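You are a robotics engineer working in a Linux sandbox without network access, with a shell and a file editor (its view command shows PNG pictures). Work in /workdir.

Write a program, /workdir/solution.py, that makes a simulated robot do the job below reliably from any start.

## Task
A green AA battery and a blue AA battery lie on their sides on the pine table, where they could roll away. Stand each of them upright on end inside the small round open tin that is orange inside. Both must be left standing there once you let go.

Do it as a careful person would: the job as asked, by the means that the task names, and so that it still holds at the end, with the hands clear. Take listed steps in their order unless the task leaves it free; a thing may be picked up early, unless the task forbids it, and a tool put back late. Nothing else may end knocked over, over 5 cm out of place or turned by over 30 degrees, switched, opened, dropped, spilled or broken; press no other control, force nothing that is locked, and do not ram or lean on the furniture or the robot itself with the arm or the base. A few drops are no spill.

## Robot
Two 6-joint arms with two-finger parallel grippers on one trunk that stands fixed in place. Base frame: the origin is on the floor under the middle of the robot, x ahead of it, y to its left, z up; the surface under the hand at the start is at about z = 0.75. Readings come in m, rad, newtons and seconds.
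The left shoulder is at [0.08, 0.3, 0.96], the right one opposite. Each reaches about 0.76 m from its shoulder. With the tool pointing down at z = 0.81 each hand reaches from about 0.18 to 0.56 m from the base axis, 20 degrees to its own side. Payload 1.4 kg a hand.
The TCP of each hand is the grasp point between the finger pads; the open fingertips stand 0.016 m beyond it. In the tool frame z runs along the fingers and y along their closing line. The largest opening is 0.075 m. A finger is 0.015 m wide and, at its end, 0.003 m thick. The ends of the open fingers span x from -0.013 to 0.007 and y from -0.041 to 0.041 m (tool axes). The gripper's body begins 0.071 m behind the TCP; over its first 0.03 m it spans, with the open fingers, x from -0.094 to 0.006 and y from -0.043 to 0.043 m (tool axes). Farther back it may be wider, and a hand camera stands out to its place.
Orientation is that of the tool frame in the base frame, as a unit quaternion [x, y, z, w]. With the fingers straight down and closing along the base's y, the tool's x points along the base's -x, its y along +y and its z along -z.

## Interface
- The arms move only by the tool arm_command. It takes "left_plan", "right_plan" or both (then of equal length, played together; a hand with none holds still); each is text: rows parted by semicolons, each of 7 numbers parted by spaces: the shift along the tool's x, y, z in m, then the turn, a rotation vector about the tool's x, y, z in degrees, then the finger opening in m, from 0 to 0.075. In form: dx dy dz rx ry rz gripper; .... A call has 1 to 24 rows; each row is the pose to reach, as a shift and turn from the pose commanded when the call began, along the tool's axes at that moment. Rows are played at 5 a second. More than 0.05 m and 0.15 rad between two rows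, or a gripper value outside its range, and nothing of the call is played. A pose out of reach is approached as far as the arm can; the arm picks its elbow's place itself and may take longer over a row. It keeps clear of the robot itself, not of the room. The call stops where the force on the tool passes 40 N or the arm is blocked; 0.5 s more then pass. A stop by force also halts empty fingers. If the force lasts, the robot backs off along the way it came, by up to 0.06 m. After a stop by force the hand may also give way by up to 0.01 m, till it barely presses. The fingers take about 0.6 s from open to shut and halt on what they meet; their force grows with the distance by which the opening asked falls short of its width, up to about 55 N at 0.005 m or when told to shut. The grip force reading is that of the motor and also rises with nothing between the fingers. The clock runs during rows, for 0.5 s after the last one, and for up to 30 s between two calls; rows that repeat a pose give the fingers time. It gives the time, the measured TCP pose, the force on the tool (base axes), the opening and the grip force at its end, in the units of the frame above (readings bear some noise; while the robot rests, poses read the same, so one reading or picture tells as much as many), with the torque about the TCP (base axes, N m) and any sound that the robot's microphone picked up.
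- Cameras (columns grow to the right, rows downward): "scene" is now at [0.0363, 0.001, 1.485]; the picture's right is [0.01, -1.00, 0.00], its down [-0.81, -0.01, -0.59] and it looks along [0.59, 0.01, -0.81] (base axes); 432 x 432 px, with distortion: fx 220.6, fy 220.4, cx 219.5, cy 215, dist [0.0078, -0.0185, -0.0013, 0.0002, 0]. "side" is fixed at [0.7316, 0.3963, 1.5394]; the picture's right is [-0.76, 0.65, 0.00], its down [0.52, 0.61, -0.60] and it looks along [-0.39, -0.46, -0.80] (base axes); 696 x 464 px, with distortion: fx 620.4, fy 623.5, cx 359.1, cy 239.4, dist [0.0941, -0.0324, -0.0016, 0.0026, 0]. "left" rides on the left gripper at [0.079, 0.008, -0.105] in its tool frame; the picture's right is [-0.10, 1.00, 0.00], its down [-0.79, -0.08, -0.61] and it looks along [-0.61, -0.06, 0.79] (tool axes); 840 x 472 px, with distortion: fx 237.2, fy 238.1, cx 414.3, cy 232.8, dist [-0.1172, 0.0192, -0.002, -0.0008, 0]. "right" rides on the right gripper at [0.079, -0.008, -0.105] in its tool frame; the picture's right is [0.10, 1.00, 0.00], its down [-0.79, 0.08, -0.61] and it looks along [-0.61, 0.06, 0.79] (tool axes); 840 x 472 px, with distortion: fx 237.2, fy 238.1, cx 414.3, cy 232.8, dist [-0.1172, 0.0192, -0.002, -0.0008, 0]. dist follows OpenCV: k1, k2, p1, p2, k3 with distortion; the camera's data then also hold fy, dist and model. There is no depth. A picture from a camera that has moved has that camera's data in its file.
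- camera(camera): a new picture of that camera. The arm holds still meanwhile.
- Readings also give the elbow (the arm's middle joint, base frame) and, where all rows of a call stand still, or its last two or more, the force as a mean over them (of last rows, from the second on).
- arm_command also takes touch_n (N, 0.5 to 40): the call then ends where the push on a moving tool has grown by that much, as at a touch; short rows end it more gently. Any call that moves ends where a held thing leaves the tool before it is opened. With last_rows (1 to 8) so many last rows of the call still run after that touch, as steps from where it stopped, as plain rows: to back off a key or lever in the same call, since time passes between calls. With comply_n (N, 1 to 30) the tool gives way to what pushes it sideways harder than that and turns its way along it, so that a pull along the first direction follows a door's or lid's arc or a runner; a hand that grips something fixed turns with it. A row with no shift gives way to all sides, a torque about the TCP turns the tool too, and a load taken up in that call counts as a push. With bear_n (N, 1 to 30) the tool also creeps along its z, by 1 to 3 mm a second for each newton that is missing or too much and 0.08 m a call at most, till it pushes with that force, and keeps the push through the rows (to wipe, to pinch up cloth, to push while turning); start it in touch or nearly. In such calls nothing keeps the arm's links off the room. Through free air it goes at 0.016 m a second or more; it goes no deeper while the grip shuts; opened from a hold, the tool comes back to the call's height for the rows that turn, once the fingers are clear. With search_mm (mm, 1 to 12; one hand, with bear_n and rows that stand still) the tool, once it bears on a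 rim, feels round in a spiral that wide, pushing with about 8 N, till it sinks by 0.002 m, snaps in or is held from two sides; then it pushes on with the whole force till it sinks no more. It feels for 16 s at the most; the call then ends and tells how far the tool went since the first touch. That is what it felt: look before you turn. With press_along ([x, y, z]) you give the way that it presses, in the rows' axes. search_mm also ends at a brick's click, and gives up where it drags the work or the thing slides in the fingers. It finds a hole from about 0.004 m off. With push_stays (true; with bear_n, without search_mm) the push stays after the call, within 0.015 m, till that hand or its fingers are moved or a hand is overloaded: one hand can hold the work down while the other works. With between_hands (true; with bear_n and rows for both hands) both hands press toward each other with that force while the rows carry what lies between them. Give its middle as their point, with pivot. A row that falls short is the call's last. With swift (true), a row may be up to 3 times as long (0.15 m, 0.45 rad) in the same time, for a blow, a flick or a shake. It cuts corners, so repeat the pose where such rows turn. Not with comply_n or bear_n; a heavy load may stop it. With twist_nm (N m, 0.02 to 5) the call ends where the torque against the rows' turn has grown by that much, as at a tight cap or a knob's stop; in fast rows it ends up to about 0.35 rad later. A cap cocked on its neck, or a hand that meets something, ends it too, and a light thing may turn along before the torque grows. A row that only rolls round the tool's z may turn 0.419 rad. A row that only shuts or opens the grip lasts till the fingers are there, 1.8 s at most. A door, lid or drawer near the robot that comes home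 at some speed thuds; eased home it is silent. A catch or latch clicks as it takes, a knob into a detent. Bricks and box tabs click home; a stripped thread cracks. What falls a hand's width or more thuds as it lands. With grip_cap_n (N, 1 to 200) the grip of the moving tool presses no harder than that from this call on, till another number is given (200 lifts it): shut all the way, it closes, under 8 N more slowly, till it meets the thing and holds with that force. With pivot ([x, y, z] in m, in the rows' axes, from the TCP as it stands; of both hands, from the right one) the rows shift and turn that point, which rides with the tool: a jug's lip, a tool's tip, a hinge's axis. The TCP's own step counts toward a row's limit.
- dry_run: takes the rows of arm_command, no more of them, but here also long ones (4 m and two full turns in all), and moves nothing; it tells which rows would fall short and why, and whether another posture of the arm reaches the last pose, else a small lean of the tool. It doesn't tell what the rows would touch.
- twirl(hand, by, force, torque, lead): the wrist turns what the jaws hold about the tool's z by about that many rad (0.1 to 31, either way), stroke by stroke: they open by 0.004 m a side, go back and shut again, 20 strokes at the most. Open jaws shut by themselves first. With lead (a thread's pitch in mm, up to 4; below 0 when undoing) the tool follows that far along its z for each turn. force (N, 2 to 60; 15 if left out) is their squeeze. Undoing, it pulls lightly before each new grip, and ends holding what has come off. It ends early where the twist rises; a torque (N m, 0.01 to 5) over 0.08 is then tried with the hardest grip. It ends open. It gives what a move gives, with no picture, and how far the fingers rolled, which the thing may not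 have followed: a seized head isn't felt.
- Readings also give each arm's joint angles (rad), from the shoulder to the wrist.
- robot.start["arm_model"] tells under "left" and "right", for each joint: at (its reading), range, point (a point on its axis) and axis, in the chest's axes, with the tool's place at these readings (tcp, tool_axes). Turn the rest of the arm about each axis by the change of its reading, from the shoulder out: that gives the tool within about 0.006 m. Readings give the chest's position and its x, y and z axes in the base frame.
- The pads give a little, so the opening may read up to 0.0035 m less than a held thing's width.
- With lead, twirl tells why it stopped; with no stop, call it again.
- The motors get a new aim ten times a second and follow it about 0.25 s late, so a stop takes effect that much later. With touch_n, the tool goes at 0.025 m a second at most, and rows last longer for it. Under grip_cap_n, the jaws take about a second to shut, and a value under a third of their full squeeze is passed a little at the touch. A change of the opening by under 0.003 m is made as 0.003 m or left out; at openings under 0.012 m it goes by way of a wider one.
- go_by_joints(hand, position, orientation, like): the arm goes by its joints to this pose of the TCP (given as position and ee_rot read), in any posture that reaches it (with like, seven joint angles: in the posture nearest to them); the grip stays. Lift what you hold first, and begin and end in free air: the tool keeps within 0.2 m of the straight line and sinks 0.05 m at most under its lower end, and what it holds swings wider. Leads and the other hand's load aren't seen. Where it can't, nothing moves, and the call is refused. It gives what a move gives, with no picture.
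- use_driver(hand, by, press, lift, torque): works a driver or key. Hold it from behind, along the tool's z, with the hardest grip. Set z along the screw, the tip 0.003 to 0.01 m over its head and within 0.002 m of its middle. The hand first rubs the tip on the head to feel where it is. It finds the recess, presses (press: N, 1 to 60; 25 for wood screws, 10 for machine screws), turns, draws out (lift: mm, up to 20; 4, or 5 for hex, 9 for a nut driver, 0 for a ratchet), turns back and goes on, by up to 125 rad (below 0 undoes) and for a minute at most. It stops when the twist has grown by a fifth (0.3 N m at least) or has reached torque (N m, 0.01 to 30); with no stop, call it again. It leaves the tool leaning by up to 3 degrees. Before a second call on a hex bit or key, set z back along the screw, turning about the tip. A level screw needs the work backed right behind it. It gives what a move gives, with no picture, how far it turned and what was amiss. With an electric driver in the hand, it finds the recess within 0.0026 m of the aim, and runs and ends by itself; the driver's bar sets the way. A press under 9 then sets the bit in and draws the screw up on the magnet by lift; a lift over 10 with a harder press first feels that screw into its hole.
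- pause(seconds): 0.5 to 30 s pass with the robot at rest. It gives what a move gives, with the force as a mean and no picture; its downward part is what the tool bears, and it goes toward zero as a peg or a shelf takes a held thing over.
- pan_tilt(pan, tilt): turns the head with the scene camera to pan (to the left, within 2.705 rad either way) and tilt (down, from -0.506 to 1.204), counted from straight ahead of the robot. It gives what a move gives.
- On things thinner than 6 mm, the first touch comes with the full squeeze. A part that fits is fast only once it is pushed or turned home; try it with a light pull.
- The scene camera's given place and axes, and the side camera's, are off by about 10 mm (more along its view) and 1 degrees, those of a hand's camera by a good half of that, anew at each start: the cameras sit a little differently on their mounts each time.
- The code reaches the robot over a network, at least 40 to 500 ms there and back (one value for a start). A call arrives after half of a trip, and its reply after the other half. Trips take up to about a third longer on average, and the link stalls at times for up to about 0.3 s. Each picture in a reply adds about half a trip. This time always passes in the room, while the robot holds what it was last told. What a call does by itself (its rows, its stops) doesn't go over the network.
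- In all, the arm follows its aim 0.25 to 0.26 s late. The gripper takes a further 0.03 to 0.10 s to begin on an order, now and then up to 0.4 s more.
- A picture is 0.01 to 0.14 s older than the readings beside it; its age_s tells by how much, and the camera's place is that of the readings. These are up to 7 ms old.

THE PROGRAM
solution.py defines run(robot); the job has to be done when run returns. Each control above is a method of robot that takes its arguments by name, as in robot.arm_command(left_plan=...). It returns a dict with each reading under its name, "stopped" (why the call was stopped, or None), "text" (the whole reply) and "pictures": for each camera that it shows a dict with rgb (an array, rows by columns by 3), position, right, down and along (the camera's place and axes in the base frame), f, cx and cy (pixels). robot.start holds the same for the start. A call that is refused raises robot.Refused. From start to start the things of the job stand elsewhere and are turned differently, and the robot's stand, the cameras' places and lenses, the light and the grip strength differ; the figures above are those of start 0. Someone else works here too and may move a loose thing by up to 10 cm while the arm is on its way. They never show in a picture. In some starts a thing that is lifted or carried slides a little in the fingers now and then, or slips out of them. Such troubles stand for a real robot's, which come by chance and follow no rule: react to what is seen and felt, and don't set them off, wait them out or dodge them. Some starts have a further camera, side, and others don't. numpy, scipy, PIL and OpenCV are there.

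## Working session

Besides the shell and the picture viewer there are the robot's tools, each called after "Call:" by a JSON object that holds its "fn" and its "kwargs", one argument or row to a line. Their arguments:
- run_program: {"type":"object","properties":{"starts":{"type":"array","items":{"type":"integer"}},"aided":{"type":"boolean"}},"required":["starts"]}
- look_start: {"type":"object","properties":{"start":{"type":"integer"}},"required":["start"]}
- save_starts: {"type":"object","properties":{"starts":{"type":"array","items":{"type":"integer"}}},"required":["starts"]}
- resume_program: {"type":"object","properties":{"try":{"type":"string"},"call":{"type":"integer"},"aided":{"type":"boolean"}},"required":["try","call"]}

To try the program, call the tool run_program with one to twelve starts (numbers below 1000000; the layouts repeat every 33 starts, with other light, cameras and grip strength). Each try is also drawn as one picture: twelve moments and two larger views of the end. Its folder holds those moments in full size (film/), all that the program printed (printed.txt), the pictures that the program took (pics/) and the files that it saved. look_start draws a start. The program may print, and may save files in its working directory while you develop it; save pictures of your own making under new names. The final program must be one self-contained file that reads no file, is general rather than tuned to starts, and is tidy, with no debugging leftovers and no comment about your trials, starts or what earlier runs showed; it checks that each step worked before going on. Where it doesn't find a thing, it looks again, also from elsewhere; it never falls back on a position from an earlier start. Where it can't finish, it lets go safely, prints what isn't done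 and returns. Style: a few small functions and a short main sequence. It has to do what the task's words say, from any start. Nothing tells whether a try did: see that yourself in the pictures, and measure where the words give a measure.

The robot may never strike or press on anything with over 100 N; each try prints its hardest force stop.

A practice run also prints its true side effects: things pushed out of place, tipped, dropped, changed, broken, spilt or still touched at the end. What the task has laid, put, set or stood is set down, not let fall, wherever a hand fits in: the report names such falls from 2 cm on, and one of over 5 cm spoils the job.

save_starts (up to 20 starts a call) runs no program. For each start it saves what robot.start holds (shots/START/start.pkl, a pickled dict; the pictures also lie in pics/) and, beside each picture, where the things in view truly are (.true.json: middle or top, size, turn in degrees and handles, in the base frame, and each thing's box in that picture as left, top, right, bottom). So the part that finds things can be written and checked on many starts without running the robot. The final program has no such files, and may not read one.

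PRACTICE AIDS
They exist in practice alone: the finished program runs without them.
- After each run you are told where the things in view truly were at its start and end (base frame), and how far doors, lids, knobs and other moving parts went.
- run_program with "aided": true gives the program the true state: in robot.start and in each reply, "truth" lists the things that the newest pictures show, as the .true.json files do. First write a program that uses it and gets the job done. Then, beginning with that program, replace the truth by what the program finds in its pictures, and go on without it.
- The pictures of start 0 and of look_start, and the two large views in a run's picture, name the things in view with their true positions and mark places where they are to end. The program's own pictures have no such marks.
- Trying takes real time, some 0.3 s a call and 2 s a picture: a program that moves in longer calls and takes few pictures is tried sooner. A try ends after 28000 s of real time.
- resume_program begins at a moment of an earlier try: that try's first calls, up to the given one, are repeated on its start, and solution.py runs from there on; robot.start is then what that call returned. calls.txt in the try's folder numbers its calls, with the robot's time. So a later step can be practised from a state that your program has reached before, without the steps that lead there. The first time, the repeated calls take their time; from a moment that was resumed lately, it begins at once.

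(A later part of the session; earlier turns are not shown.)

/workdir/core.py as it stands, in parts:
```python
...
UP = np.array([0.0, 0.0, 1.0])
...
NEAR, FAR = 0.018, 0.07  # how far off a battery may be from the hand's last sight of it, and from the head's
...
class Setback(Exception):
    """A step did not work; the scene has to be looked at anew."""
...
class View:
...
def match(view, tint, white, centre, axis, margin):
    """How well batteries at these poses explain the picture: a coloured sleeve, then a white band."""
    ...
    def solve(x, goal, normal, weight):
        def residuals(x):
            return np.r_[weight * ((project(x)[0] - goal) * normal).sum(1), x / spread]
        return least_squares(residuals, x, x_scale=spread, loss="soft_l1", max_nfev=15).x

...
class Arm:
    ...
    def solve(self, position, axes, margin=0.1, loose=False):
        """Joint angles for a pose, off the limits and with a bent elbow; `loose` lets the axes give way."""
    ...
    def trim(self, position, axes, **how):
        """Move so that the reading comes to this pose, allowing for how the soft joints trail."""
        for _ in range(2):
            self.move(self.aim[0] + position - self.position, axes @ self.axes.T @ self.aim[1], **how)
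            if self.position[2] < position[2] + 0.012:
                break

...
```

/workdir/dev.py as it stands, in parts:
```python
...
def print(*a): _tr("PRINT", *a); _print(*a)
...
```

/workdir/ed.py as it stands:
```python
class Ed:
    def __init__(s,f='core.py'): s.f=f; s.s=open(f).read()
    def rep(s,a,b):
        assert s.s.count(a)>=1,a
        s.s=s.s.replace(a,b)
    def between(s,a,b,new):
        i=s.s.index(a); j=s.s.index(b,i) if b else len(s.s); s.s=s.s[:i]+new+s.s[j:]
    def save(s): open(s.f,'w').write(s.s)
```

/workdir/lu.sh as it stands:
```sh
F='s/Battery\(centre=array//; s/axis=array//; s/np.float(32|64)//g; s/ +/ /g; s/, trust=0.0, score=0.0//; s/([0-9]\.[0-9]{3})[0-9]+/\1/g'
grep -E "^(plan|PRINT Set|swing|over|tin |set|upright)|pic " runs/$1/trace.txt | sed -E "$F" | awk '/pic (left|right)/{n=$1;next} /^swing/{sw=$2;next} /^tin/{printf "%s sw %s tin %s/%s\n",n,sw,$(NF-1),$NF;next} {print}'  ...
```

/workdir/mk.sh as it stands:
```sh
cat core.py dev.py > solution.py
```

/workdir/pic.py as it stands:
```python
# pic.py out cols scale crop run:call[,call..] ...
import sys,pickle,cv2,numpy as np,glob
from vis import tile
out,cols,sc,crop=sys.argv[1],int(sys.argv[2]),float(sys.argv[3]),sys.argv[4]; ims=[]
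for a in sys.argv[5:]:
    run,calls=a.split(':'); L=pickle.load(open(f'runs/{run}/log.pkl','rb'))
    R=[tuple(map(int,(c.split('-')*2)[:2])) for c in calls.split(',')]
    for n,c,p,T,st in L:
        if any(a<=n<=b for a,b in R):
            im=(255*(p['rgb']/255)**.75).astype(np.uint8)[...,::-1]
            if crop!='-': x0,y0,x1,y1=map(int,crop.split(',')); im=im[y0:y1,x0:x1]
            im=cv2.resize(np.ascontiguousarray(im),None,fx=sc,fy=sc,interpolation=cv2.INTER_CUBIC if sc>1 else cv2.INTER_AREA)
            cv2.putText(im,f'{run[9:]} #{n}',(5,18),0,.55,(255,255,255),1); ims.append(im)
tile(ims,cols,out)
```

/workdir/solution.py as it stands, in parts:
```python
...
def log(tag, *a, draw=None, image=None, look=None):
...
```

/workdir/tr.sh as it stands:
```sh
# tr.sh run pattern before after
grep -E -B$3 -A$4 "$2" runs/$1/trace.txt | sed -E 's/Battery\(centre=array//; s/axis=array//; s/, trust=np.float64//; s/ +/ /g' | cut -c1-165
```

Call:
{"fn": "run_program", "kwargs": {
  "starts": [128,519,510,525,531,524,537,131,134,135,136,137],
  "aided": true
}}

```text
start 128: the program ran to its end; ended at 184 s after 179 calls; force stops 0; side effects: none; picture: runs/026_start128/film.png
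truly, at the start (base frame, m): rechargeable aa battery middle [0.284, 0.082, 0.757], turned -168.0 degrees; round pick tin middle [0.52, -0.1, 0.84], turned 0.0 degrees; rechargeable aa battery middle [0.304, -0.264, 0.757], turned 127.0 degrees; lid middle [0.54, -0.1, 0.82], turned 0.0 degrees; tin of toffees middle [0.54, -0.1, 0.788], turned 0.0 degrees; pick tin lid middle [0.7, -0.28, 0.753], turned 0.0 degrees; eraser middle [0.65, 0.12, 0.756], turned 0.0 degrees
truly, at the end (base frame, m): rechargeable aa battery middle [0.54, -0.101, 0.858], turned -67.0 degrees; round pick tin middle [0.52, -0.1, 0.84], turned 0.0 degrees; rechargeable aa battery middle [0.509, -0.095, 0.858], turned 176.0 degrees
Setback: the green battery is not where it was
The green battery stands in the tin.
The blue battery stands in the tin.

start 519: the program ran to its end; ended at 200 s after 195 calls; force stops 0; side effects: none; picture: runs/026_start519/film.png
truly, at the start (base frame, m): rechargeable aa battery middle [0.32, 0.187, 0.757], turned -16.0 degrees; round pick tin middle [0.458, 0.006, 0.84], turned 45.0 degrees; rechargeable aa battery middle [0.582, -0.177, 0.757], turned -112.0 degrees; eraser middle [0.395, 0.253, 0.756], turned 45.0 degrees; lid middle [0.472, 0.02, 0.82], turned 45.0 degrees; tin of toffees middle [0.472, 0.02, 0.788], turned 45.0 degrees
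truly, at the end (base frame, m): rechargeable aa battery middle [0.477, 0.002, 0.858], turned 144.0 degrees; round pick tin middle [0.458, 0.006, 0.84], turned 45.0 degrees; rechargeable aa battery middle [0.442, 0.005, 0.858], turned 165.0 degrees; eraser middle [0.395, 0.253, 0.756], turned 45.0 degrees
The green battery stands in the tin.
The blue battery stands in the tin.

start 510: the program ran to its end; ended at 143 s after 152 calls; force stops 0; side effects: none; picture: runs/026_start510/film.png
truly, at the start (base frame, m): rechargeable aa battery middle [0.323, 0.338, 0.757], turned -18.0 degrees; round pick tin middle [0.52, 0.123, 0.84], turned 0.0 degrees; rechargeable aa battery middle [0.373, -0.032, 0.757], turned 9.0 degrees; lid middle [0.54, 0.123, 0.82], turned 0.0 degrees; tin of toffees middle [0.54, 0.123, 0.788], turned 0.0 degrees; eraser middle [0.65, 0.343, 0.756], turned 0.0 degrees; pick tin lid middle [0.7, -0.057, 0.753], turned 0.0 degrees
truly, at the end (base frame, m): rechargeable aa battery middle [0.54, 0.124, 0.858], turned 161.0 degrees; round pick tin middle [0.52, 0.123, 0.84], turned 0.0 degrees; rechargeable aa battery middle [0.509, 0.122, 0.858], turned -138.0 degrees
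The green battery stands in the tin.
The blue battery stands in the tin.

start 525: the program ran to its end; ended at 229 s after 205 calls; force stops 0; side effects: none; picture: runs/026_start525/film.png
truly, at the start (base frame, m): rechargeable aa battery middle [0.395, 0.284, 0.757], turned 97.0 degrees; round pick tin middle [0.52, -0.017, 0.84], turned 0.0 degrees; rechargeable aa battery middle [0.392, -0.243, 0.757], turned 176.0 degrees; eraser middle [0.65, 0.203, 0.756], turned 0.0 degrees; lid middle [0.54, -0.017, 0.82], turned 0.0 degrees; tin of toffees middle [0.54, -0.017, 0.788], turned 0.0 degrees; pick tin lid middle [0.7, -0.197, 0.753], turned 0.0 degrees
truly, at the end (base frame, m): rechargeable aa battery middle [0.538, -0.025, 0.858], turned 148.0 degrees; round pick tin middle [0.52, -0.017, 0.84], turned 0.0 degrees; rechargeable aa battery middle [0.506, -0.013, 0.858], turned 138.0 degrees
Setback: the blue battery is not where it was
Setback: stopped (right hand): the held thing left the tool; the commanded pose is now the measured one
The green battery stands in the tin.
The blue battery stands in the tin.

start 531: the program ran to its end; ended at 223 s after 239 calls; force stops 0; side effects: none; picture: runs/026_start531/film.png
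truly, at the start (base frame, m): rechargeable aa battery middle [0.455, 0.209, 0.757], turned 3.0 degrees; round pick tin middle [0.541, -0.02, 0.84], turned 0.0 degrees; rechargeable aa battery middle [0.537, -0.246, 0.757], turned -153.0 degrees; eraser middle [0.671, 0.2, 0.756], turned 0.0 degrees; lid middle [0.561, -0.02, 0.82], turned 0.0 degrees; tin of toffees middle [0.561, -0.02, 0.788], turned 0.0 degrees; pick tin lid middle [0.721, -0.2, 0.753], turned 0.0 degrees
truly, at the end (base frame, m): rechargeable aa battery middle [0.558, -0.021, 0.858], turned 26.0 degrees; round pick tin middle [0.541, -0.02, 0.84], turned 0.0 degrees; rechargeable aa battery middle [0.527, -0.018, 0.858], turned -152.0 degrees
Setback: the green battery is not where it was
The green battery stands in the tin.
The blue battery stands in the tin.

start 524: the program ran to its end; ended at 257 s after 231 calls; force stops 0; side effects: none; picture: runs/026_start524/film.png
truly, at the start (base frame, m): rechargeable aa battery middle [0.284, 0.082, 0.757], turned -168.0 degrees; round pick tin middle [0.52, -0.1, 0.84], turned 0.0 degrees; rechargeable aa battery middle [0.304, -0.264, 0.757], turned 127.0 degrees; lid middle [0.54, -0.1, 0.82], turned 0.0 degrees; tin of toffees middle [0.54, -0.1, 0.788], turned 0.0 degrees; pick tin lid middle [0.7, -0.28, 0.753], turned 0.0 degrees; eraser middle [0.65, 0.12, 0.756], turned 0.0 degrees
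truly, at the end (base frame, m): rechargeable aa battery middle [0.538, -0.107, 0.858], turned -164.0 degrees; round pick tin middle [0.52, -0.1, 0.84], turned 0.0 degrees; rechargeable aa battery middle [0.509, -0.095, 0.858], turned -165.0 degrees
Setback: stopped (left hand): the held thing left the tool; the commanded pose is now the measured one
The green battery stands in the tin.
The blue battery stands in the tin.

start 537: the program ran to its end; ended at 146 s after 153 calls; force stops 0; side effects: none; picture: runs/026_start537/film.png
truly, at the start (base frame, m): rechargeable aa battery middle [0.343, 0.314, 0.757], turned -13.0 degrees; round pick tin middle [0.52, 0.163, 0.84], turned 0.0 degrees; rechargeable aa battery middle [0.557, -0.026, 0.757], turned -95.0 degrees; lid middle [0.54, 0.163, 0.82], turned 0.0 degrees; tin of toffees middle [0.54, 0.163, 0.788], turned 0.0 degrees; eraser middle [0.65, 0.383, 0.756], turned 0.0 degrees; pick tin lid middle [0.7, -0.017, 0.753], turned 0.0 degrees
truly, at the end (base frame, m): rechargeable aa battery middle [0.537, 0.166, 0.858], turned 151.0 degrees; round pick tin middle [0.52, 0.163, 0.84], turned 0.0 degrees; rechargeable aa battery middle [0.507, 0.159, 0.858], turned -154.0 degrees
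The green battery stands in the tin.
The blue battery stands in the tin.

start 131: the program ran to its end; ended at 349 s after 345 calls; force stops 0; side effects: none; picture: runs/026_start131/film.png
truly, at the start (base frame, m): rechargeable aa battery middle [0.472, -0.038, 0.757], turned 4.0 degrees; round pick tin middle [0.52, -0.232, 0.84], turned 0.0 degrees; rechargeable aa battery middle [0.465, -0.391, 0.757], turned 77.0 degrees; lid middle [0.54, -0.232, 0.82], turned 0.0 degrees; tin of toffees middle [0.54, -0.232, 0.788], turned 0.0 degrees; pick tin lid middle [0.7, -0.412, 0.753], turned 0.0 degrees; eraser middle [0.65, -0.012, 0.756], turned 0.0 degrees
truly, at the end (base frame, m): rechargeable aa battery middle [0.529, -0.231, 0.858], turned -17.0 degrees; round pick tin middle [0.52, -0.232, 0.84], turned 0.0 degrees; rechargeable aa battery middle [0.511, -0.223, 0.858], turned 101.0 degrees
Setback: the tin is out of reach as the green battery is held
Setback: the green battery is not where it was
The green battery stands in the tin.
The blue battery stands in the tin.

start 134: the program ran to its end; ended at 124 s after 119 calls; force stops 0; side effects: none; picture: runs/026_start134/film.png
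truly, at the start (base frame, m): rechargeable aa battery middle [0.359, 0.169, 0.757], turned -112.0 degrees; round pick tin middle [0.52, -0.099, 0.84], turned 0.0 degrees; rechargeable aa battery middle [0.309, -0.358, 0.757], turned -29.0 degrees; lid middle [0.54, -0.099, 0.82], turned 0.0 degrees; tin of toffees middle [0.54, -0.099, 0.788], turned 0.0 degrees; pick tin lid middle [0.7, -0.279, 0.753], turned 0.0 degrees; eraser middle [0.65, 0.121, 0.756], turned 0.0 degrees
truly, at the end (base frame, m): rechargeable aa battery middle [0.539, -0.104, 0.858], turned 127.0 degrees; round pick tin middle [0.52, -0.099, 0.84], turned 0.0 degrees; rechargeable aa battery middle [0.505, -0.096, 0.858], turned -160.0 degrees
The green battery stands in the tin.
The blue battery stands in the tin.

start 135: the program ran to its end; ended at 236 s after 197 calls; force stops 0; side effects: none; picture: runs/026_start135/film.png
truly, at the start (base frame, m): rechargeable aa battery middle [0.455, 0.209, 0.757], turned 3.0 degrees; round pick tin middle [0.541, -0.02, 0.84], turned 0.0 degrees; rechargeable aa battery middle [0.537, -0.246, 0.757], turned -153.0 degrees; eraser middle [0.671, 0.2, 0.756], turned 0.0 degrees; lid middle [0.561, -0.02, 0.82], turned 0.0 degrees; tin of toffees middle [0.561, -0.02, 0.788], turned 0.0 degrees; pick tin lid middle [0.721, -0.2, 0.753], turned 0.0 degrees
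truly, at the end (base frame, m): rechargeable aa battery middle [0.558, -0.021, 0.858], turned 153.0 degrees; round pick tin middle [0.541, -0.02, 0.84], turned 0.0 degrees; rechargeable aa battery middle [0.533, -0.011, 0.858], turned 165.0 degrees
Setback: the green battery is not where it was
Setback: stopped in row 1 (right hand): the held thing left the tool; the commanded pose is now the measured one
Setback: stopped in row 4 (right hand): the held thing left the tool; the commanded pose is now the measured one
The green battery stands in the tin.
The blue battery stands in the tin.

start 136: the program ran to its end; ended at 121 s after 127 calls; force stops 0; side effects: none; picture: runs/026_start136/film.png
truly, at the start (base frame, m): rechargeable aa battery middle [0.389, -0.06, 0.757], turned 131.0 degrees; round pick tin middle [0.47, -0.213, 0.84], turned 0.0 degrees; rechargeable aa battery middle [0.274, -0.319, 0.757], turned 91.0 degrees; lid middle [0.49, -0.213, 0.82], turned 0.0 degrees; tin of toffees middle [0.49, -0.213, 0.788], turned 0.0 degrees; pick tin lid middle [0.65, -0.393, 0.753], turned 0.0 degrees; eraser middle [0.6, 0.007, 0.756], turned 0.0 degrees
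truly, at the end (base frame, m): rechargeable aa battery middle [0.488, -0.218, 0.858], turned 149.0 degrees; round pick tin middle [0.47, -0.213, 0.84], turned 0.0 degrees; rechargeable aa battery middle [0.462, -0.206, 0.858], turned 150.0 degrees
The green battery stands in the tin.
The blue battery stands in the tin.

start 137: the program ran to its end; ended at 153 s after 117 calls; force stops 0; side effects: none; picture: runs/026_start137/film.png
truly, at the start (base frame, m): rechargeable aa battery middle [0.406, 0.129, 0.757], turned 79.0 degrees; round pick tin middle [0.52, -0.15, 0.84], turned 0.0 degrees; rechargeable aa battery middle [0.366, -0.446, 0.757], turned 88.0 degrees; lid middle [0.54, -0.15, 0.82], turned 0.0 degrees; tin of toffees middle [0.54, -0.15, 0.788], turned 0.0 degrees; pick tin lid middle [0.7, -0.33, 0.753], turned 0.0 degrees; eraser middle [0.65, 0.07, 0.756], turned 0.0 degrees
truly, at the end (base frame, m): rechargeable aa battery middle [0.538, -0.156, 0.858], turned 106.0 degrees; round pick tin middle [0.52, -0.15, 0.84], turned 0.0 degrees; rechargeable aa battery middle [0.508, -0.146, 0.858], turned -153.0 degrees
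The green battery stands in the tin.
The blue battery stands in the tin.
```

```bash
cd /workdir; sh lu.sh 026_start131; for s in 525 128 531 131 135; do echo == $s; grep -B4 "not where it was" runs/026_start$s/trace.txt | grep -E "pic|seen" | sed -E 's/np.float(32|64)//g; s/Battery\(centre=array//; s/axis=array//' | cut -c1-170; done; for s in 128 519 510 525 531 524; do echo $s; grep "^seen" runs/026_start$s/trace.txt | sed -E 's/.*score=(np.float32\()?([0-9.]{4}).*/\2/' | tr '\n' ' '; echo; done
```

```text
 #10 pic scene [[0.472, -0.038, 0.757] y4.0 t0] [[0.465, -0.391, 0.757] y77.0 t0]
plan right (-15, 0, 0, 0) ([0.42 , 0. , 0.757]), ([0.704, 0.709, 0. ]))
plan left (20, 0, 0, 0.008) None
#98 sw -22.209 tin 0.535/0.37 over [15.589 15.510 -0.434] 0.089 [ 0.029 -0.033 -0.001] 0.648 [0.021 0.003 0.036]
PRINT Setback: the tin is out of reach as the green battery is held
 #119 pic scene [[0.427, 0.004, 0.757] y44.0 t0] [[0.465, -0.391, 0.757] y77.0 t0]
plan left (15, 0, 0, 0) ([0.39 , 0.06 , 0.757]), ([0.656, 0.754, 0. ]))
PRINT Setback: the green battery is not where it was
 #134 pic scene [[0.376, 0.03, 0.757] y37.0 t167] [[0.465, -0.391, 0.757] y77.0 t0]
plan left (15, 0, 0, 0) ([0.36 , 0.09 , 0.757]), ([0.906, 0.422, 0. ]))
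plan left (20, 0, 0, 0.008) None
#226 sw 1.571 tin 0.464/0.37
#229 sw 5.519 tin 0.857/0.55 over [-4.218 0.504 0.207] 0.061 [ 0.038 -0.033 -0.001] 0.507 [0.039 0.003 0.027]
#233 sw 7.393 tin 0.767/0.57 over [-1.106 0.263 0.058] 0.044 [ 0.009 -0.013 -0.000] 0.477 [0.034 0.004 0.024]
#236 sw 11.341 tin 0.732/0.72 over [-1.603 -1.677 0.121] 0.026 [ 0.001 -0.004 -0. ] 0.540 [0.040 0.003 0.026 ]
set [-0.000 0.000 -0.001]
#250 sw 11.341 tin 0.785/0.75 upright green 1.067 0.7 [0.002 0.008 0.000] upright blue 0.247 -0.4 [ 0.009 0.000 -0.000]
 #256 pic scene [[0.529, -0.231, 0.858] y-31.0 t90] [[0.465, -0.391, 0.757] y77.0 t0]
plan right (15, 0, 180, 0) ([ 0.42 , -0.48 , 0.757]), ([0.834, 0.551, 0. ]))
plan right (25, 0, 0, 0.008) None
#322 sw 0.038 tin 0.732/0.76 over [ 2.328 -4.221 0.036] 0.047 [0.045 0.014 0.003] 1.283 [ 0.035 -0.000 0.03 ]
#325 sw 0.087 tin 0.714/0.75 over [ 0.341 -0.463 0.007] 0.036 [0.011 0.003 0.000] 1.301 [ 0.035 -0.000 0.030]
#328 sw -0.709 tin 0.75/0.76 over [-0.231 -0.188 -0.020] 0.031 [0.004 0.000 0.000] 1.293 [ 0.035 -0.000 0.030]
set [-0.000 -0.000 -0.000]
#342 sw -0.709 tin 0.732/0.78 upright green 0.690 0.7 [0.027 0.001 0.001] upright blue 0.928 0.699 [-0.007 0.01 0.001 ]
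== 525
  #76 pic right [[0.538, -0.025, 0.858] y127.0 t90] [[0.301, -0.281, 0.757] y177.0 t149]
seen ([ 0.4059, -0.2617,  0.761 ]), ([-0.9999,  0.0163,  0.    ]), trust=(0.4028931), score=(0.36198473)) 0.2793
== 128
  #19 pic left [[0.311, 0.036, 0.757] y-68.0 t94] [[0.304, -0.264, 0.757] y127.0 t0]
seen ([0.2896, 0.1054, 0.7685]), ([-0.9858, -0.1681,  0.    ]), trust=(0.5493861), score=(0.42125058)) 0.2861
== 531
  #18 pic left [[0.481, 0.111, 0.757] y-28.0 t127] [[0.537, -0.246, 0.757] y-153.0 t0]
seen ([0.4425, 0.1937, 0.7559]), ([ 0.9997, -0.0252,  0.    ]), trust=(0.4444767), score=(0.14174247)) -0.4631
== 131
  #128 pic left [[0.376, 0.03, 0.757] y37.0 t167] [[0.465, -0.391, 0.757] y77.0 t0]
seen ([ 0.4331, -0.0141,  0.7691]), ([0.6963, 0.7178, 0.    ]), trust=(0.46019185), score=(0.29211426)) -0.2281
== 135
  #18 pic left [[0.492, 0.25, 0.757] y-113.0 t43] [[0.537, -0.246, 0.757] y-153.0 t0]
seen ([0.4508, 0.2278, 0.7599]), ([0.97 , 0.243, 0.   ]), trust=(0.91468555), score=(0.54835665)) -0.4403
128
1.22 0.42 1.63 1.63 1.63 1.44 1.67 1.76 1.77 1.72 1.66 1.64 1.97 1.74 1.53 
519
1.40 1.52 1.46 1.32 1.56 1.46 1.44 1.21 1.35 1.15 0.77 0.70 0.58 1.60 1.59 1.59 1.55 
510
1.55 1.64 1.62 1.46 1.68 1.61 1.38 0.99 1.69 1.66 1.66 1.38 
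525
1.50 1.48 1.47 1.42 1.45 0.36 1.68 1.62 1.56 1.23 1.52 1.50 1.43 1.30 1.99 2.00 1.88 1.65 
531
1.26 0.14 1.23 1.19 1.14 0.87 0.83 0.79 1.61 1.38 1.50 1.52 1.46 1.32 1.36 1.07 1.16 1.36 1.34 1.31 1.25 
524
1.07 1.16 1.17 1.20 1.68 1.59 1.49 1.32 1.08 1.64 1.49 1.18 1.46 1.34 1.41 1.27 1.44 1.49 1.47 1.04 
```

```bash
cd /workdir; awk '/#160 /{p=1} /#194 /{p=0} p' runs/023_start122/trace.txt | grep -E "pic|swing|over" | cut -c1-150; python3 pic.py v/a.png 3 1.3 250,0,600,330 023_start122:167,170,173,176,179,182
```

```text
  #167 pic right [[0.536, -0.226, 0.858] y95.0 t90] [[0.479, -0.228, 0.916] y-172.0 t141]
swing -28.7218
over [-3.248  22.2068  0.3635] 0.0573 [0.0491 0.0235 0.002 ] 0.30160528 [ 0.018  -0.0006  0.0438]
  #170 pic right [[0.536, -0.226, 0.858] y95.0 t90] [[0.502, -0.211, 0.889] y-172.0 t120]
swing -57.0254
over [-5.272  27.5078 -0.0299] 0.0285 [0.0259 0.007  0.0009] 0.26874256 [ 0.0089 -0.001   0.0578]
  #173 pic right [[0.536, -0.226, 0.858] y95.0 t90] [[0.508, -0.208, 0.893] y157.0 t93]
swing -36.6208
over [  2.6257 -18.3305   0.3258] 0.0501 [-0.0062  0.0016 -0.0003] 0.4081858 [ 0.0151 -0.0024  0.0482]
  #176 pic right [[0.536, -0.226, 0.858] y95.0 t90] [[0.511, -0.205, 0.867] y-176.0 t109]
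swing -57.7367
over [-2.8192 18.8279 -0.1502] 0.0091 [0.0108 0.0008 0.0004] 0.62889117 [ 0.0079 -0.0022  0.0592]
  #179 pic right [[0.536, -0.226, 0.858] y95.0 t90] [[0.509, -0.202, 0.898] y147.0 t92]
swing -37.3154
over [  2.5388 -18.2692   0.3615] 0.0552 [-0.0076 -0.0037 -0.0002] 0.39703417 [ 0.0146 -0.0022  0.0485]
  #182 pic right [[0.536, -0.226, 0.858] y95.0 t90] [[0.509, -0.206, 0.868] y-176.0 t109]
swing -57.1373
over [-2.8044 17.4455 -0.1408] 0.0114 [0.0132 0.0026 0.0005] 0.5792988 [ 0.0087 -0.0018  0.0585]
  #185 pic right [[0.536, -0.226, 0.858] y95.0 t90] [[0.509, -0.205, 0.895] y155.0 t93]
swing -37.1794
  #188 pic right [[0.536, -0.226, 0.858] y95.0 t90] [[0.497, -0.208, 0.894] y135.0 t92]
swing -33.9716
over [  3.7026 -21.2949   0.4926] 0.0529 [ 0.0058 -0.0002  0.0002] 0.3519287 [ 0.0164 -0.0015  0.0462]
  #191 pic right [[0.536, -0.226, 0.858] y95.0 t90] [[0.513, -0.205, 0.877] y-173.0 t113]
swing -59.6958
over [-4.1427 23.3982 -0.1591] 0.0182 [0.0115 0.0022 0.0004] 0.57480574 [ 0.0065 -0.0021  0.0594]
```

View /workdir/v/a.png

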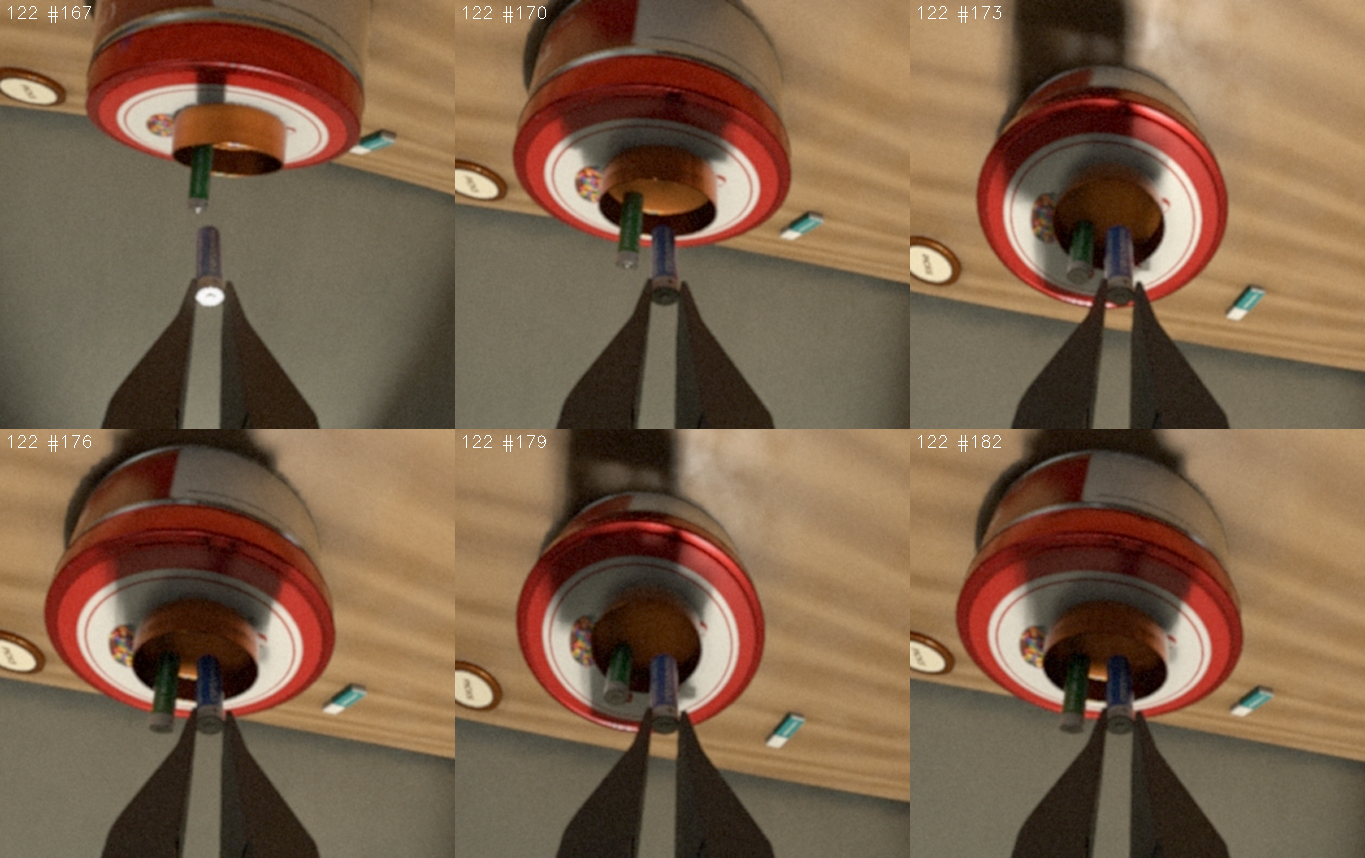

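```bash
cd /workdir; cat > t_sw.py <<'E'
import glob,re
for f in sorted(glob.glob('runs/0[12]*_start*/trace.txt')):
    if int(f[5:8])<14: continue
    sw=[];sc=[]
    for l in open(f):
        if l.startswith('swing'): sw.append(round(float(l.split()[1])))
        elif l.startswith('over'):
            m=re.search(r'\] ([0-9.]+) \[[^\[]*$',l); sc.append(round(float(m.group(1)),2) if m else None)
        elif l.startswith('set ') or l.startswith('PRINT Set'):
            if sw and (max(map(abs,sw))>18 or (sc and min(sc)<.5)): print(f[5:-10],sw,sc,l.strip()[:60])
            sw=[];sc=[]
E
python3 t_sw.py; grep -c "^set " runs/0{14,15,16,19,20,21,23,26}_start*/trace.txt | awk -F: '{s+=$2} END{print s}'
```

```text
014_start12 [0, -4, -1] [0.4, 0.34, 0.29] set [-0.0028 -0.0023 -0.0011]
014_start15 [-26, -26, -27] [0.69, 0.9, 0.97] set [-0.0048 -0.0046 -0.0017]
014_start19 [4, 9, 7, 3] [0.24, 0.46, 0.44, 0.45] set [-0.0047  0.0019 -0.0002]
014_start20 [-16, -48, -46] [0.53, 0.32, 0.73] set [-0.0017  0.0015 -0.0041]
014_start8 [5, 4, 2] [0.51, 0.3, 0.32] set [-0.0041  0.0016 -0.001 ]
014_start8 [1, 4, 3, 2] [0.46, 0.6, 0.48, 0.45] set [-0.0043  0.0013 -0.0007]
015_start22 [-48] [0.46] PRINT Setback: the tin is out of reach as the green battery 
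015_start23 [-3, -10, 1, -23, -2, -2] [1.08, 0.98, 1.04, 0.97, 1.24, 1.06] set [ 0.0002 -0.0002 -0.0008]
015_start25 [-50, -47, -49, -50] [0.32, 0.88, 0.64, 0.51] PRINT Setback: the tin is out of reach as the green battery 
015_start32 [-50] [0.56] PRINT Setback: the tin is out of reach as the green battery 
020_start104 [-24] [0.84] PRINT Setback: the tin is out of reach as the green battery 
020_start108 [-24, -25, -23] [0.98, 0.95, 0.99] set [-0.0012  0.0009 -0.0011]
020_start108 [-23, -25] [0.8, 1.02] PRINT Setback: the tin is out of reach as the blue battery i
020_start110 [-37] [] PRINT Setback: the green battery is not seen in the fingers
020_start111 [7, 6, 1] [0.46, 0.47, 0.47] set [-0.0015 -0.0019 -0.0015]
021_start102 [-11, -46, -43] [0.47, 0.42, 0.85] set [-0.0001 -0.0006 -0.0029]
021_start114 [-21, -52] [0.51, 0.67] PRINT Setback: the tin is out of reach as the blue battery i
023_start122 [-29, -57, -37, -58, -37, -57, -37, -34, -60] [0.3, 0.27, 0.41, 0.63, 0.4, 0.58, 0.35, 0.57] PRINT Setback: the blue battery could not be lined up with t
023_start123 [-21, -23, -53, -53] [0.39, 0.47, 0.32, 0.71] set [-0.0008 -0.0009 -0.002 ]
023_start133 [-38, -41] [0.32, 0.6] PRINT Setback: the tin is out of reach as the blue battery i
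023_start133 [-29, -28, -30] [0.55, 0.75, 0.87] set [-0.0011 -0.0004 -0.0018]
026_start131 [-22] [0.65] PRINT Setback: the tin is out of reach as the green battery 
026_start131 [2, 6, 7, 11] [0.51, 0.48, 0.54] set [-0.0008  0.0001 -0.0011]
026_start135 [-19, -16, -16, -18] [0.81, 1.11, 1.05, 0.94] set [-0.0014 -0.0038 -0.0079]
174
```

```bash
cd /workdir; python3 - <<'E'
from ed import Ed
e=Ed()
e.rep('''    log("swing", np.degrees(swing))
''','''    log("swing", np.degrees(swing))
    if abs(swing) > np.radians(35):
        raise Setback(f"the {colour} battery has swung round in the fingers")
''')
e.rep('''        match = cv2.filter2D(red.astype(np.float32), -1, band / band.sum() - label / label.sum())
        lid = grid.reshape(-1, 3)[match.argmax()]''','''        ring = cv2.filter2D(red.astype(np.float32), -1, band / band.sum() - label / label.sum())
        lid = grid.reshape(-1, 3)[ring.argmax()]''')
e.rep("if match.max() < 0.35","if ring.max() < 0.35")
e.rep("self.solve(position + lift * UP, axes, margin) is not None for lift in (0.04, 0.0))","self.solve(position + rise * UP, axes, margin) is not None for rise in (0.04, 0.0))")
e.rep("for lift, drift in ((0.045, FAR)","for height, drift in ((0.045, FAR)")
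e.rep("arm.trim(position + lift * slope, axes)","arm.trim(position + height * slope, axes)")
e.save()
E
cat > mkfinal.py <<'E'
import re
s=''.join(l for l in open('core.py') if not re.match(r'\s*log\(',l))
assert not re.search(r'(?<!np\.)\blog\(',s)
open('solution.py','w').write(s)
compile(s,'solution.py','exec')
E
python3 mkfinal.py; python3 -m pyflakes solution.py 2>&1 | head; awk 'length>120' solution.py | wc -l; wc -l solution.py; grep -n "#" solution.py | cut -c1-170
```

```text
python3.13: No module named pyflakes
0
853 solution.py
18:FAINT = {"green": 0.3, "blue": 0.44}  # the least tint that may be a sleeve's
20:LENGTH, RADIUS, SLEEVE = 0.050, 0.0071, 0.0415  # battery; its coloured sleeve begins at the flat end
22:LID_RADIUS, LABEL_RADIUS, BIG_HEIGHT = 0.095, 0.0727, 0.079  # the big tin under the small one
24:PINE = np.array([165, 132, 95])  # the table's colour, to which pictures are balanced
25:SLOT = 0.016  # each battery stands this far from the tin's middle
26:HOVER = 0.03  # the flat end's height over the tin's floor while it is lined up
27:GRIP_AT = 0.033  # the fingertips' distance from the flat end
28:OPEN, WIDE = 0.038, 0.075  # openings to take a battery by its sides and by its ends
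29:SURE = 0.65  # a battery seen from close by matches at least this well
30:NEAR, FAR = 0.018, 0.07  # how far off a battery may be from the hand's last sight of it, and from the head's
31:ROOM = 0.012  # left round the tins where that can be done
32:TRIES = 12  # for each battery
34:# In tool axes, with the fingers shut: their tips' middle, a finger's edges, and balls that cover the hand.
47:    axis: np.ndarray  # points to the plus end
48:    trust: float = 0.0  # how sure it is which end that is
49:    score: float = 0.0  # how well the picture matches
63:    yaw: float = 0  # 0 with the camera over the flat end, 180 over the plus end, 90 with the fingers on the ends
64:    along: float = GRIP_AT - LENGTH / 2  # from the battery's middle
74:# ---------------------------------------------------------------- geometry
119:# ---------------------------------------------------------------- seeing
241:    doubt = turn(-max(swing / 2, -0.05) * side)  # a small swing shows too faintly to be taken in full
380:# ---------------------------------------------------------------- arms
548:# ---------------------------------------------------------------- planning
622:# ---------------------------------------------------------------- steps
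```

```bash
cd /workdir; cp solution.py final_a.py; sh mk.sh
```

```text
(no output)
```

Call:
{"fn": "run_program", "kwargs": {
  "starts": [138,139,140,141,142,143,144,145,146,147,148,149],
  "aided": true
}}

```text
start 138: the program ran to its end; ended at 216 s after 238 calls; force stops 0; side effects: none; picture: runs/027_start138/film.png
truly, at the start (base frame, m): rechargeable aa battery middle [0.381, -0.001, 0.757], turned 49.0 degrees; round pick tin middle [0.52, -0.155, 0.84], turned 0.0 degrees; rechargeable aa battery middle [0.555, -0.299, 0.757], turned -129.0 degrees; lid middle [0.54, -0.155, 0.82], turned 0.0 degrees; tin of toffees middle [0.54, -0.155, 0.788], turned 0.0 degrees; pick tin lid middle [0.7, -0.335, 0.753], turned 0.0 degrees; eraser middle [0.65, 0.065, 0.756], turned 0.0 degrees
truly, at the end (base frame, m): rechargeable aa battery middle [0.535, -0.162, 0.858], turned -86.0 degrees; round pick tin middle [0.52, -0.155, 0.84], turned 0.0 degrees; rechargeable aa battery middle [0.508, -0.151, 0.858], turned -153.0 degrees
Setback: stopped in row 3 (left hand): the held thing left the tool; the commanded pose is now the measured one
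Setback: the green battery is not where it was
The green battery stands in the tin.
The blue battery stands in the tin.

start 139: the program ran to its end; ended at 186 s after 134 calls; force stops 0; side effects: none; picture: runs/027_start139/film.png
truly, at the start (base frame, m): rechargeable aa battery middle [0.547, 0.336, 0.757], turned 88.0 degrees; round pick tin middle [0.57, 0.122, 0.84], turned 0.0 degrees; rechargeable aa battery middle [0.407, -0.186, 0.757], turned 27.0 degrees; pick tin lid middle [0.75, -0.058, 0.753], turned 0.0 degrees
truly, at the end (base frame, m): rechargeable aa battery middle [0.586, 0.124, 0.858], turned -179.0 degrees; round pick tin middle [0.57, 0.122, 0.84], turned 0.0 degrees; rechargeable aa battery middle [0.561, 0.121, 0.858], turned -135.0 degrees
Setback: the green battery is not where it was
The green battery stands in the tin.
The blue battery stands in the tin.

start 140: the program ran to its end; ended at 151 s after 158 calls; force stops 0; side effects: none; picture: runs/027_start140/film.png
truly, at the start (base frame, m): rechargeable aa battery middle [0.574, 0.313, 0.757], turned -156.0 degrees; round pick tin middle [0.52, 0.126, 0.84], turned 0.0 degrees; rechargeable aa battery middle [0.473, -0.067, 0.757], turned -158.0 degrees; pick tin lid middle [0.7, -0.054, 0.753], turned 0.0 degrees
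truly, at the end (base frame, m): rechargeable aa battery middle [0.535, 0.128, 0.858], turned -163.0 degrees; round pick tin middle [0.52, 0.126, 0.84], turned 0.0 degrees; rechargeable aa battery middle [0.51, 0.12, 0.858], turned 150.0 degrees
The green battery stands in the tin.
The blue battery stands in the tin.

start 141: the program ran to its end; ended at 200 s after 217 calls; force stops 0; side effects: none; picture: runs/027_start141/film.png
truly, at the start (base frame, m): rechargeable aa battery middle [0.343, 0.314, 0.757], turned -13.0 degrees; round pick tin middle [0.52, 0.163, 0.84], turned 0.0 degrees; rechargeable aa battery middle [0.557, -0.026, 0.757], turned -95.0 degrees; lid middle [0.54, 0.163, 0.82], turned 0.0 degrees; tin of toffees middle [0.54, 0.163, 0.788], turned 0.0 degrees; eraser middle [0.65, 0.383, 0.756], turned 0.0 degrees; pick tin lid middle [0.7, -0.017, 0.753], turned 0.0 degrees
truly, at the end (base frame, m): rechargeable aa battery middle [0.542, 0.167, 0.858], turned -25.0 degrees; round pick tin middle [0.52, 0.163, 0.84], turned 0.0 degrees; rechargeable aa battery middle [0.505, 0.164, 0.858], turned -167.0 degrees
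Setback: stopped (left hand): the held thing left the tool; the commanded pose is now the measured one
Setback: the green battery is not where it was
Setback: the green battery has swung round in the fingers
The green battery stands in the tin.
The blue battery stands in the tin.

start 142: the program ran to its end; ended at 159 s after 173 calls; force stops 0; side effects: none; picture: runs/027_start142/film.png
truly, at the start (base frame, m): rechargeable aa battery middle [0.513, 0.299, 0.757], turned 175.0 degrees; round pick tin middle [0.52, 0.061, 0.84], turned 0.0 degrees; rechargeable aa battery middle [0.308, -0.149, 0.757], turned 36.0 degrees; eraser middle [0.65, 0.281, 0.756], turned 0.0 degrees; lid middle [0.54, 0.061, 0.82], turned 0.0 degrees; tin of toffees middle [0.54, 0.061, 0.788], turned 0.0 degrees; pick tin lid middle [0.7, -0.119, 0.753], turned 0.0 degrees
truly, at the end (base frame, m): rechargeable aa battery middle [0.537, 0.06, 0.858], turned 137.0 degrees; round pick tin middle [0.52, 0.061, 0.84], turned 0.0 degrees; rechargeable aa battery middle [0.507, 0.057, 0.858], turned -131.0 degrees
The green battery stands in the tin.
The blue battery stands in the tin.

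start 143: the program ran to its end; ended at 242 s after 243 calls; force stops 0; side effects: none; picture: runs/027_start143/film.png
truly, at the start (base frame, m): rechargeable aa battery middle [0.591, 0.172, 0.757], turned 113.0 degrees; round pick tin middle [0.552, -0.02, 0.84], turned 0.0 degrees; rechargeable aa battery middle [0.525, -0.197, 0.757], turned -142.0 degrees; eraser middle [0.682, 0.2, 0.756], turned 0.0 degrees; lid middle [0.572, -0.02, 0.82], turned 0.0 degrees; tin of toffees middle [0.572, -0.02, 0.788], turned 0.0 degrees; pick tin lid middle [0.732, -0.2, 0.753], turned 0.0 degrees
truly, at the end (base frame, m): rechargeable aa battery middle [0.569, -0.023, 0.858], turned 133.0 degrees; round pick tin middle [0.552, -0.02, 0.84], turned 0.0 degrees; rechargeable aa battery middle [0.54, -0.018, 0.858], turned 157.0 degrees
The green battery stands in the tin.
The blue battery stands in the tin.

start 144: the program ran to its end; ended at 306 s after 345 calls; force stops 2, the hardest at 40 N; side effects: none; picture: runs/027_start144/film.png
truly, at the start (base frame, m): rechargeable aa battery middle [0.342, 0.175, 0.757], turned 157.0 degrees; round pick tin middle [0.462, 0.08, 0.84], turned 45.0 degrees; rechargeable aa battery middle [0.596, -0.156, 0.757], turned -128.0 degrees; eraser middle [0.398, 0.327, 0.756], turned 45.0 degrees; lid middle [0.476, 0.094, 0.82], turned 45.0 degrees; tin of toffees middle [0.476, 0.094, 0.788], turned 45.0 degrees; pick tin lid middle [0.716, 0.08, 0.753], turned 45.0 degrees
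truly, at the end (base frame, m): rechargeable aa battery middle [0.479, 0.082, 0.858], turned 1.0 degrees; round pick tin middle [0.462, 0.08, 0.84], turned 45.0 degrees; rechargeable aa battery middle [0.446, 0.079, 0.858], turned -150.0 degrees; eraser middle [0.398, 0.327, 0.756], turned 45.0 degrees
Setback: the green battery has swung round in the fingers
Setback: stopped in row 2 (left hand): the force on the tool passed its limit at 40 N (the readings are from after the stop); the commanded pose is now the measured one
Setback: stopped in row 2 (left hand): the force on the tool passed its limit at 40 N (the readings are from after the stop); the commanded pose is now the measured one
The green battery stands in the tin.
The blue battery stands in the tin.

start 145: the program ran to its end; ended at 165 s after 156 calls; force stops 0; side effects: none; picture: runs/027_start145/film.png
truly, at the start (base frame, m): rechargeable aa battery middle [0.498, 0.388, 0.757], turned -11.0 degrees; round pick tin middle [0.52, 0.117, 0.84], turned 0.0 degrees; rechargeable aa battery middle [0.425, -0.162, 0.757], turned 125.0 degrees; lid middle [0.54, 0.117, 0.82], turned 0.0 degrees; tin of toffees middle [0.54, 0.117, 0.788], turned 0.0 degrees; eraser middle [0.65, 0.337, 0.756], turned 0.0 degrees; pick tin lid middle [0.7, -0.063, 0.753], turned 0.0 degrees
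truly, at the end (base frame, m): rechargeable aa battery middle [0.537, 0.12, 0.858], turned 109.0 degrees; round pick tin middle [0.52, 0.117, 0.84], turned 0.0 degrees; rechargeable aa battery middle [0.507, 0.122, 0.858], turned -156.0 degrees
The green battery stands in the tin.
The blue battery stands in the tin.

start 146: the program ran to its end; ended at 608 s after 530 calls; force stops 0; side effects: none; picture: runs/027_start146/film.png
truly, at the start (base frame, m): rechargeable aa battery middle [0.526, 0.153, 0.757], turned -49.0 degrees; round pick tin middle [0.52, -0.135, 0.84], turned 0.0 degrees; rechargeable aa battery middle [0.488, -0.454, 0.757], turned 6.0 degrees; lid middle [0.54, -0.135, 0.82], turned 0.0 degrees; tin of toffees middle [0.54, -0.135, 0.788], turned 0.0 degrees; pick tin lid middle [0.7, -0.315, 0.753], turned 0.0 degrees; eraser middle [0.65, 0.085, 0.756], turned 0.0 degrees
truly, at the end (base frame, m): rechargeable aa battery middle [0.538, -0.142, 0.858], turned 73.0 degrees; round pick tin middle [0.52, -0.135, 0.84], turned 0.0 degrees; rechargeable aa battery middle [0.419, -0.377, 0.775], turned -77.0 degrees
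Setback: the green battery is not where it was
Setback: stopped in row 3 (left hand): the held thing left the tool; the commanded pose is now the measured one
Setback: stopped (right hand): the held thing left the tool; the commanded pose is now the measured one
Setback: stopped (right hand): the held thing left the tool; the commanded pose is now the measured one
Setback: the blue battery is not where it was
Setback: the blue battery is not where it was
Setback: the blue battery is not where it was
Setback: the blue battery is not where it was
Setback: the blue battery is not where it was
Setback: the blue battery is not where it was
Setback: the blue battery is not where it was
Setback: the blue battery is not where it was
Setback: the blue battery is not where it was
Setback: the blue battery is not where it was
The green battery stands in the tin.
Not done: the blue battery is not seen standing in the tin.

start 147: the program ran to its end; ended at 161 s after 175 calls; force stops 0; side effects: none; picture: runs/027_start147/film.png
truly, at the start (base frame, m): rechargeable aa battery middle [0.323, 0.338, 0.757], turned -18.0 degrees; round pick tin middle [0.52, 0.123, 0.84], turned 0.0 degrees; rechargeable aa battery middle [0.373, -0.032, 0.757], turned 9.0 degrees; lid middle [0.54, 0.123, 0.82], turned 0.0 degrees; tin of toffees middle [0.54, 0.123, 0.788], turned 0.0 degrees; eraser middle [0.65, 0.343, 0.756], turned 0.0 degrees; pick tin lid middle [0.7, -0.057, 0.753], turned 0.0 degrees
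truly, at the end (base frame, m): rechargeable aa battery middle [0.536, 0.127, 0.858], turned 133.0 degrees; round pick tin middle [0.52, 0.123, 0.84], turned 0.0 degrees; rechargeable aa battery middle [0.508, 0.12, 0.858], turned -92.0 degrees
Setback: the blue battery is not where it was
The green battery stands in the tin.
The blue battery stands in the tin.

start 148: the program ran to its end; ended at 153 s after 164 calls; force stops 0; side effects: none; picture: runs/027_start148/film.png
truly, at the start (base frame, m): rechargeable aa battery middle [0.401, 0.325, 0.757], turned 13.0 degrees; round pick tin middle [0.52, -0.007, 0.84], turned 0.0 degrees; rechargeable aa battery middle [0.508, -0.154, 0.757], turned -59.0 degrees; eraser middle [0.65, 0.213, 0.756], turned 0.0 degrees; lid middle [0.54, -0.007, 0.82], turned 0.0 degrees; tin of toffees middle [0.54, -0.007, 0.788], turned 0.0 degrees; pick tin lid middle [0.7, -0.187, 0.753], turned 0.0 degrees
truly, at the end (base frame, m): rechargeable aa battery middle [0.535, -0.008, 0.858], turned 138.0 degrees; round pick tin middle [0.52, -0.007, 0.84], turned 0.0 degrees; rechargeable aa battery middle [0.506, -0.005, 0.858], turned 73.0 degrees
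Setback: the blue battery is not where it was
The green battery stands in the tin.
The blue battery stands in the tin.

start 149: the program ran to its end; ended at 221 s after 191 calls; force stops 0; side effects: none; picture: runs/027_start149/film.png
truly, at the start (base frame, m): rechargeable aa battery middle [0.582, 0.146, 0.757], turned -58.0 degrees; round pick tin middle [0.57, -0.066, 0.84], turned 0.0 degrees; rechargeable aa battery middle [0.612, -0.283, 0.757], turned -6.0 degrees; lid middle [0.59, -0.066, 0.82], turned 0.0 degrees; tin of toffees middle [0.59, -0.066, 0.788], turned 0.0 degrees; eraser middle [0.7, 0.154, 0.756], turned 0.0 degrees; pick tin lid middle [0.75, -0.246, 0.753], turned 0.0 degrees
truly, at the end (base frame, m): rechargeable aa battery middle [0.589, -0.074, 0.858], turned 137.0 degrees; round pick tin middle [0.57, -0.066, 0.84], turned 0.0 degrees; rechargeable aa battery middle [0.556, -0.063, 0.858], turned -139.0 degrees
The green battery stands in the tin.
The blue battery stands in the tin.
```

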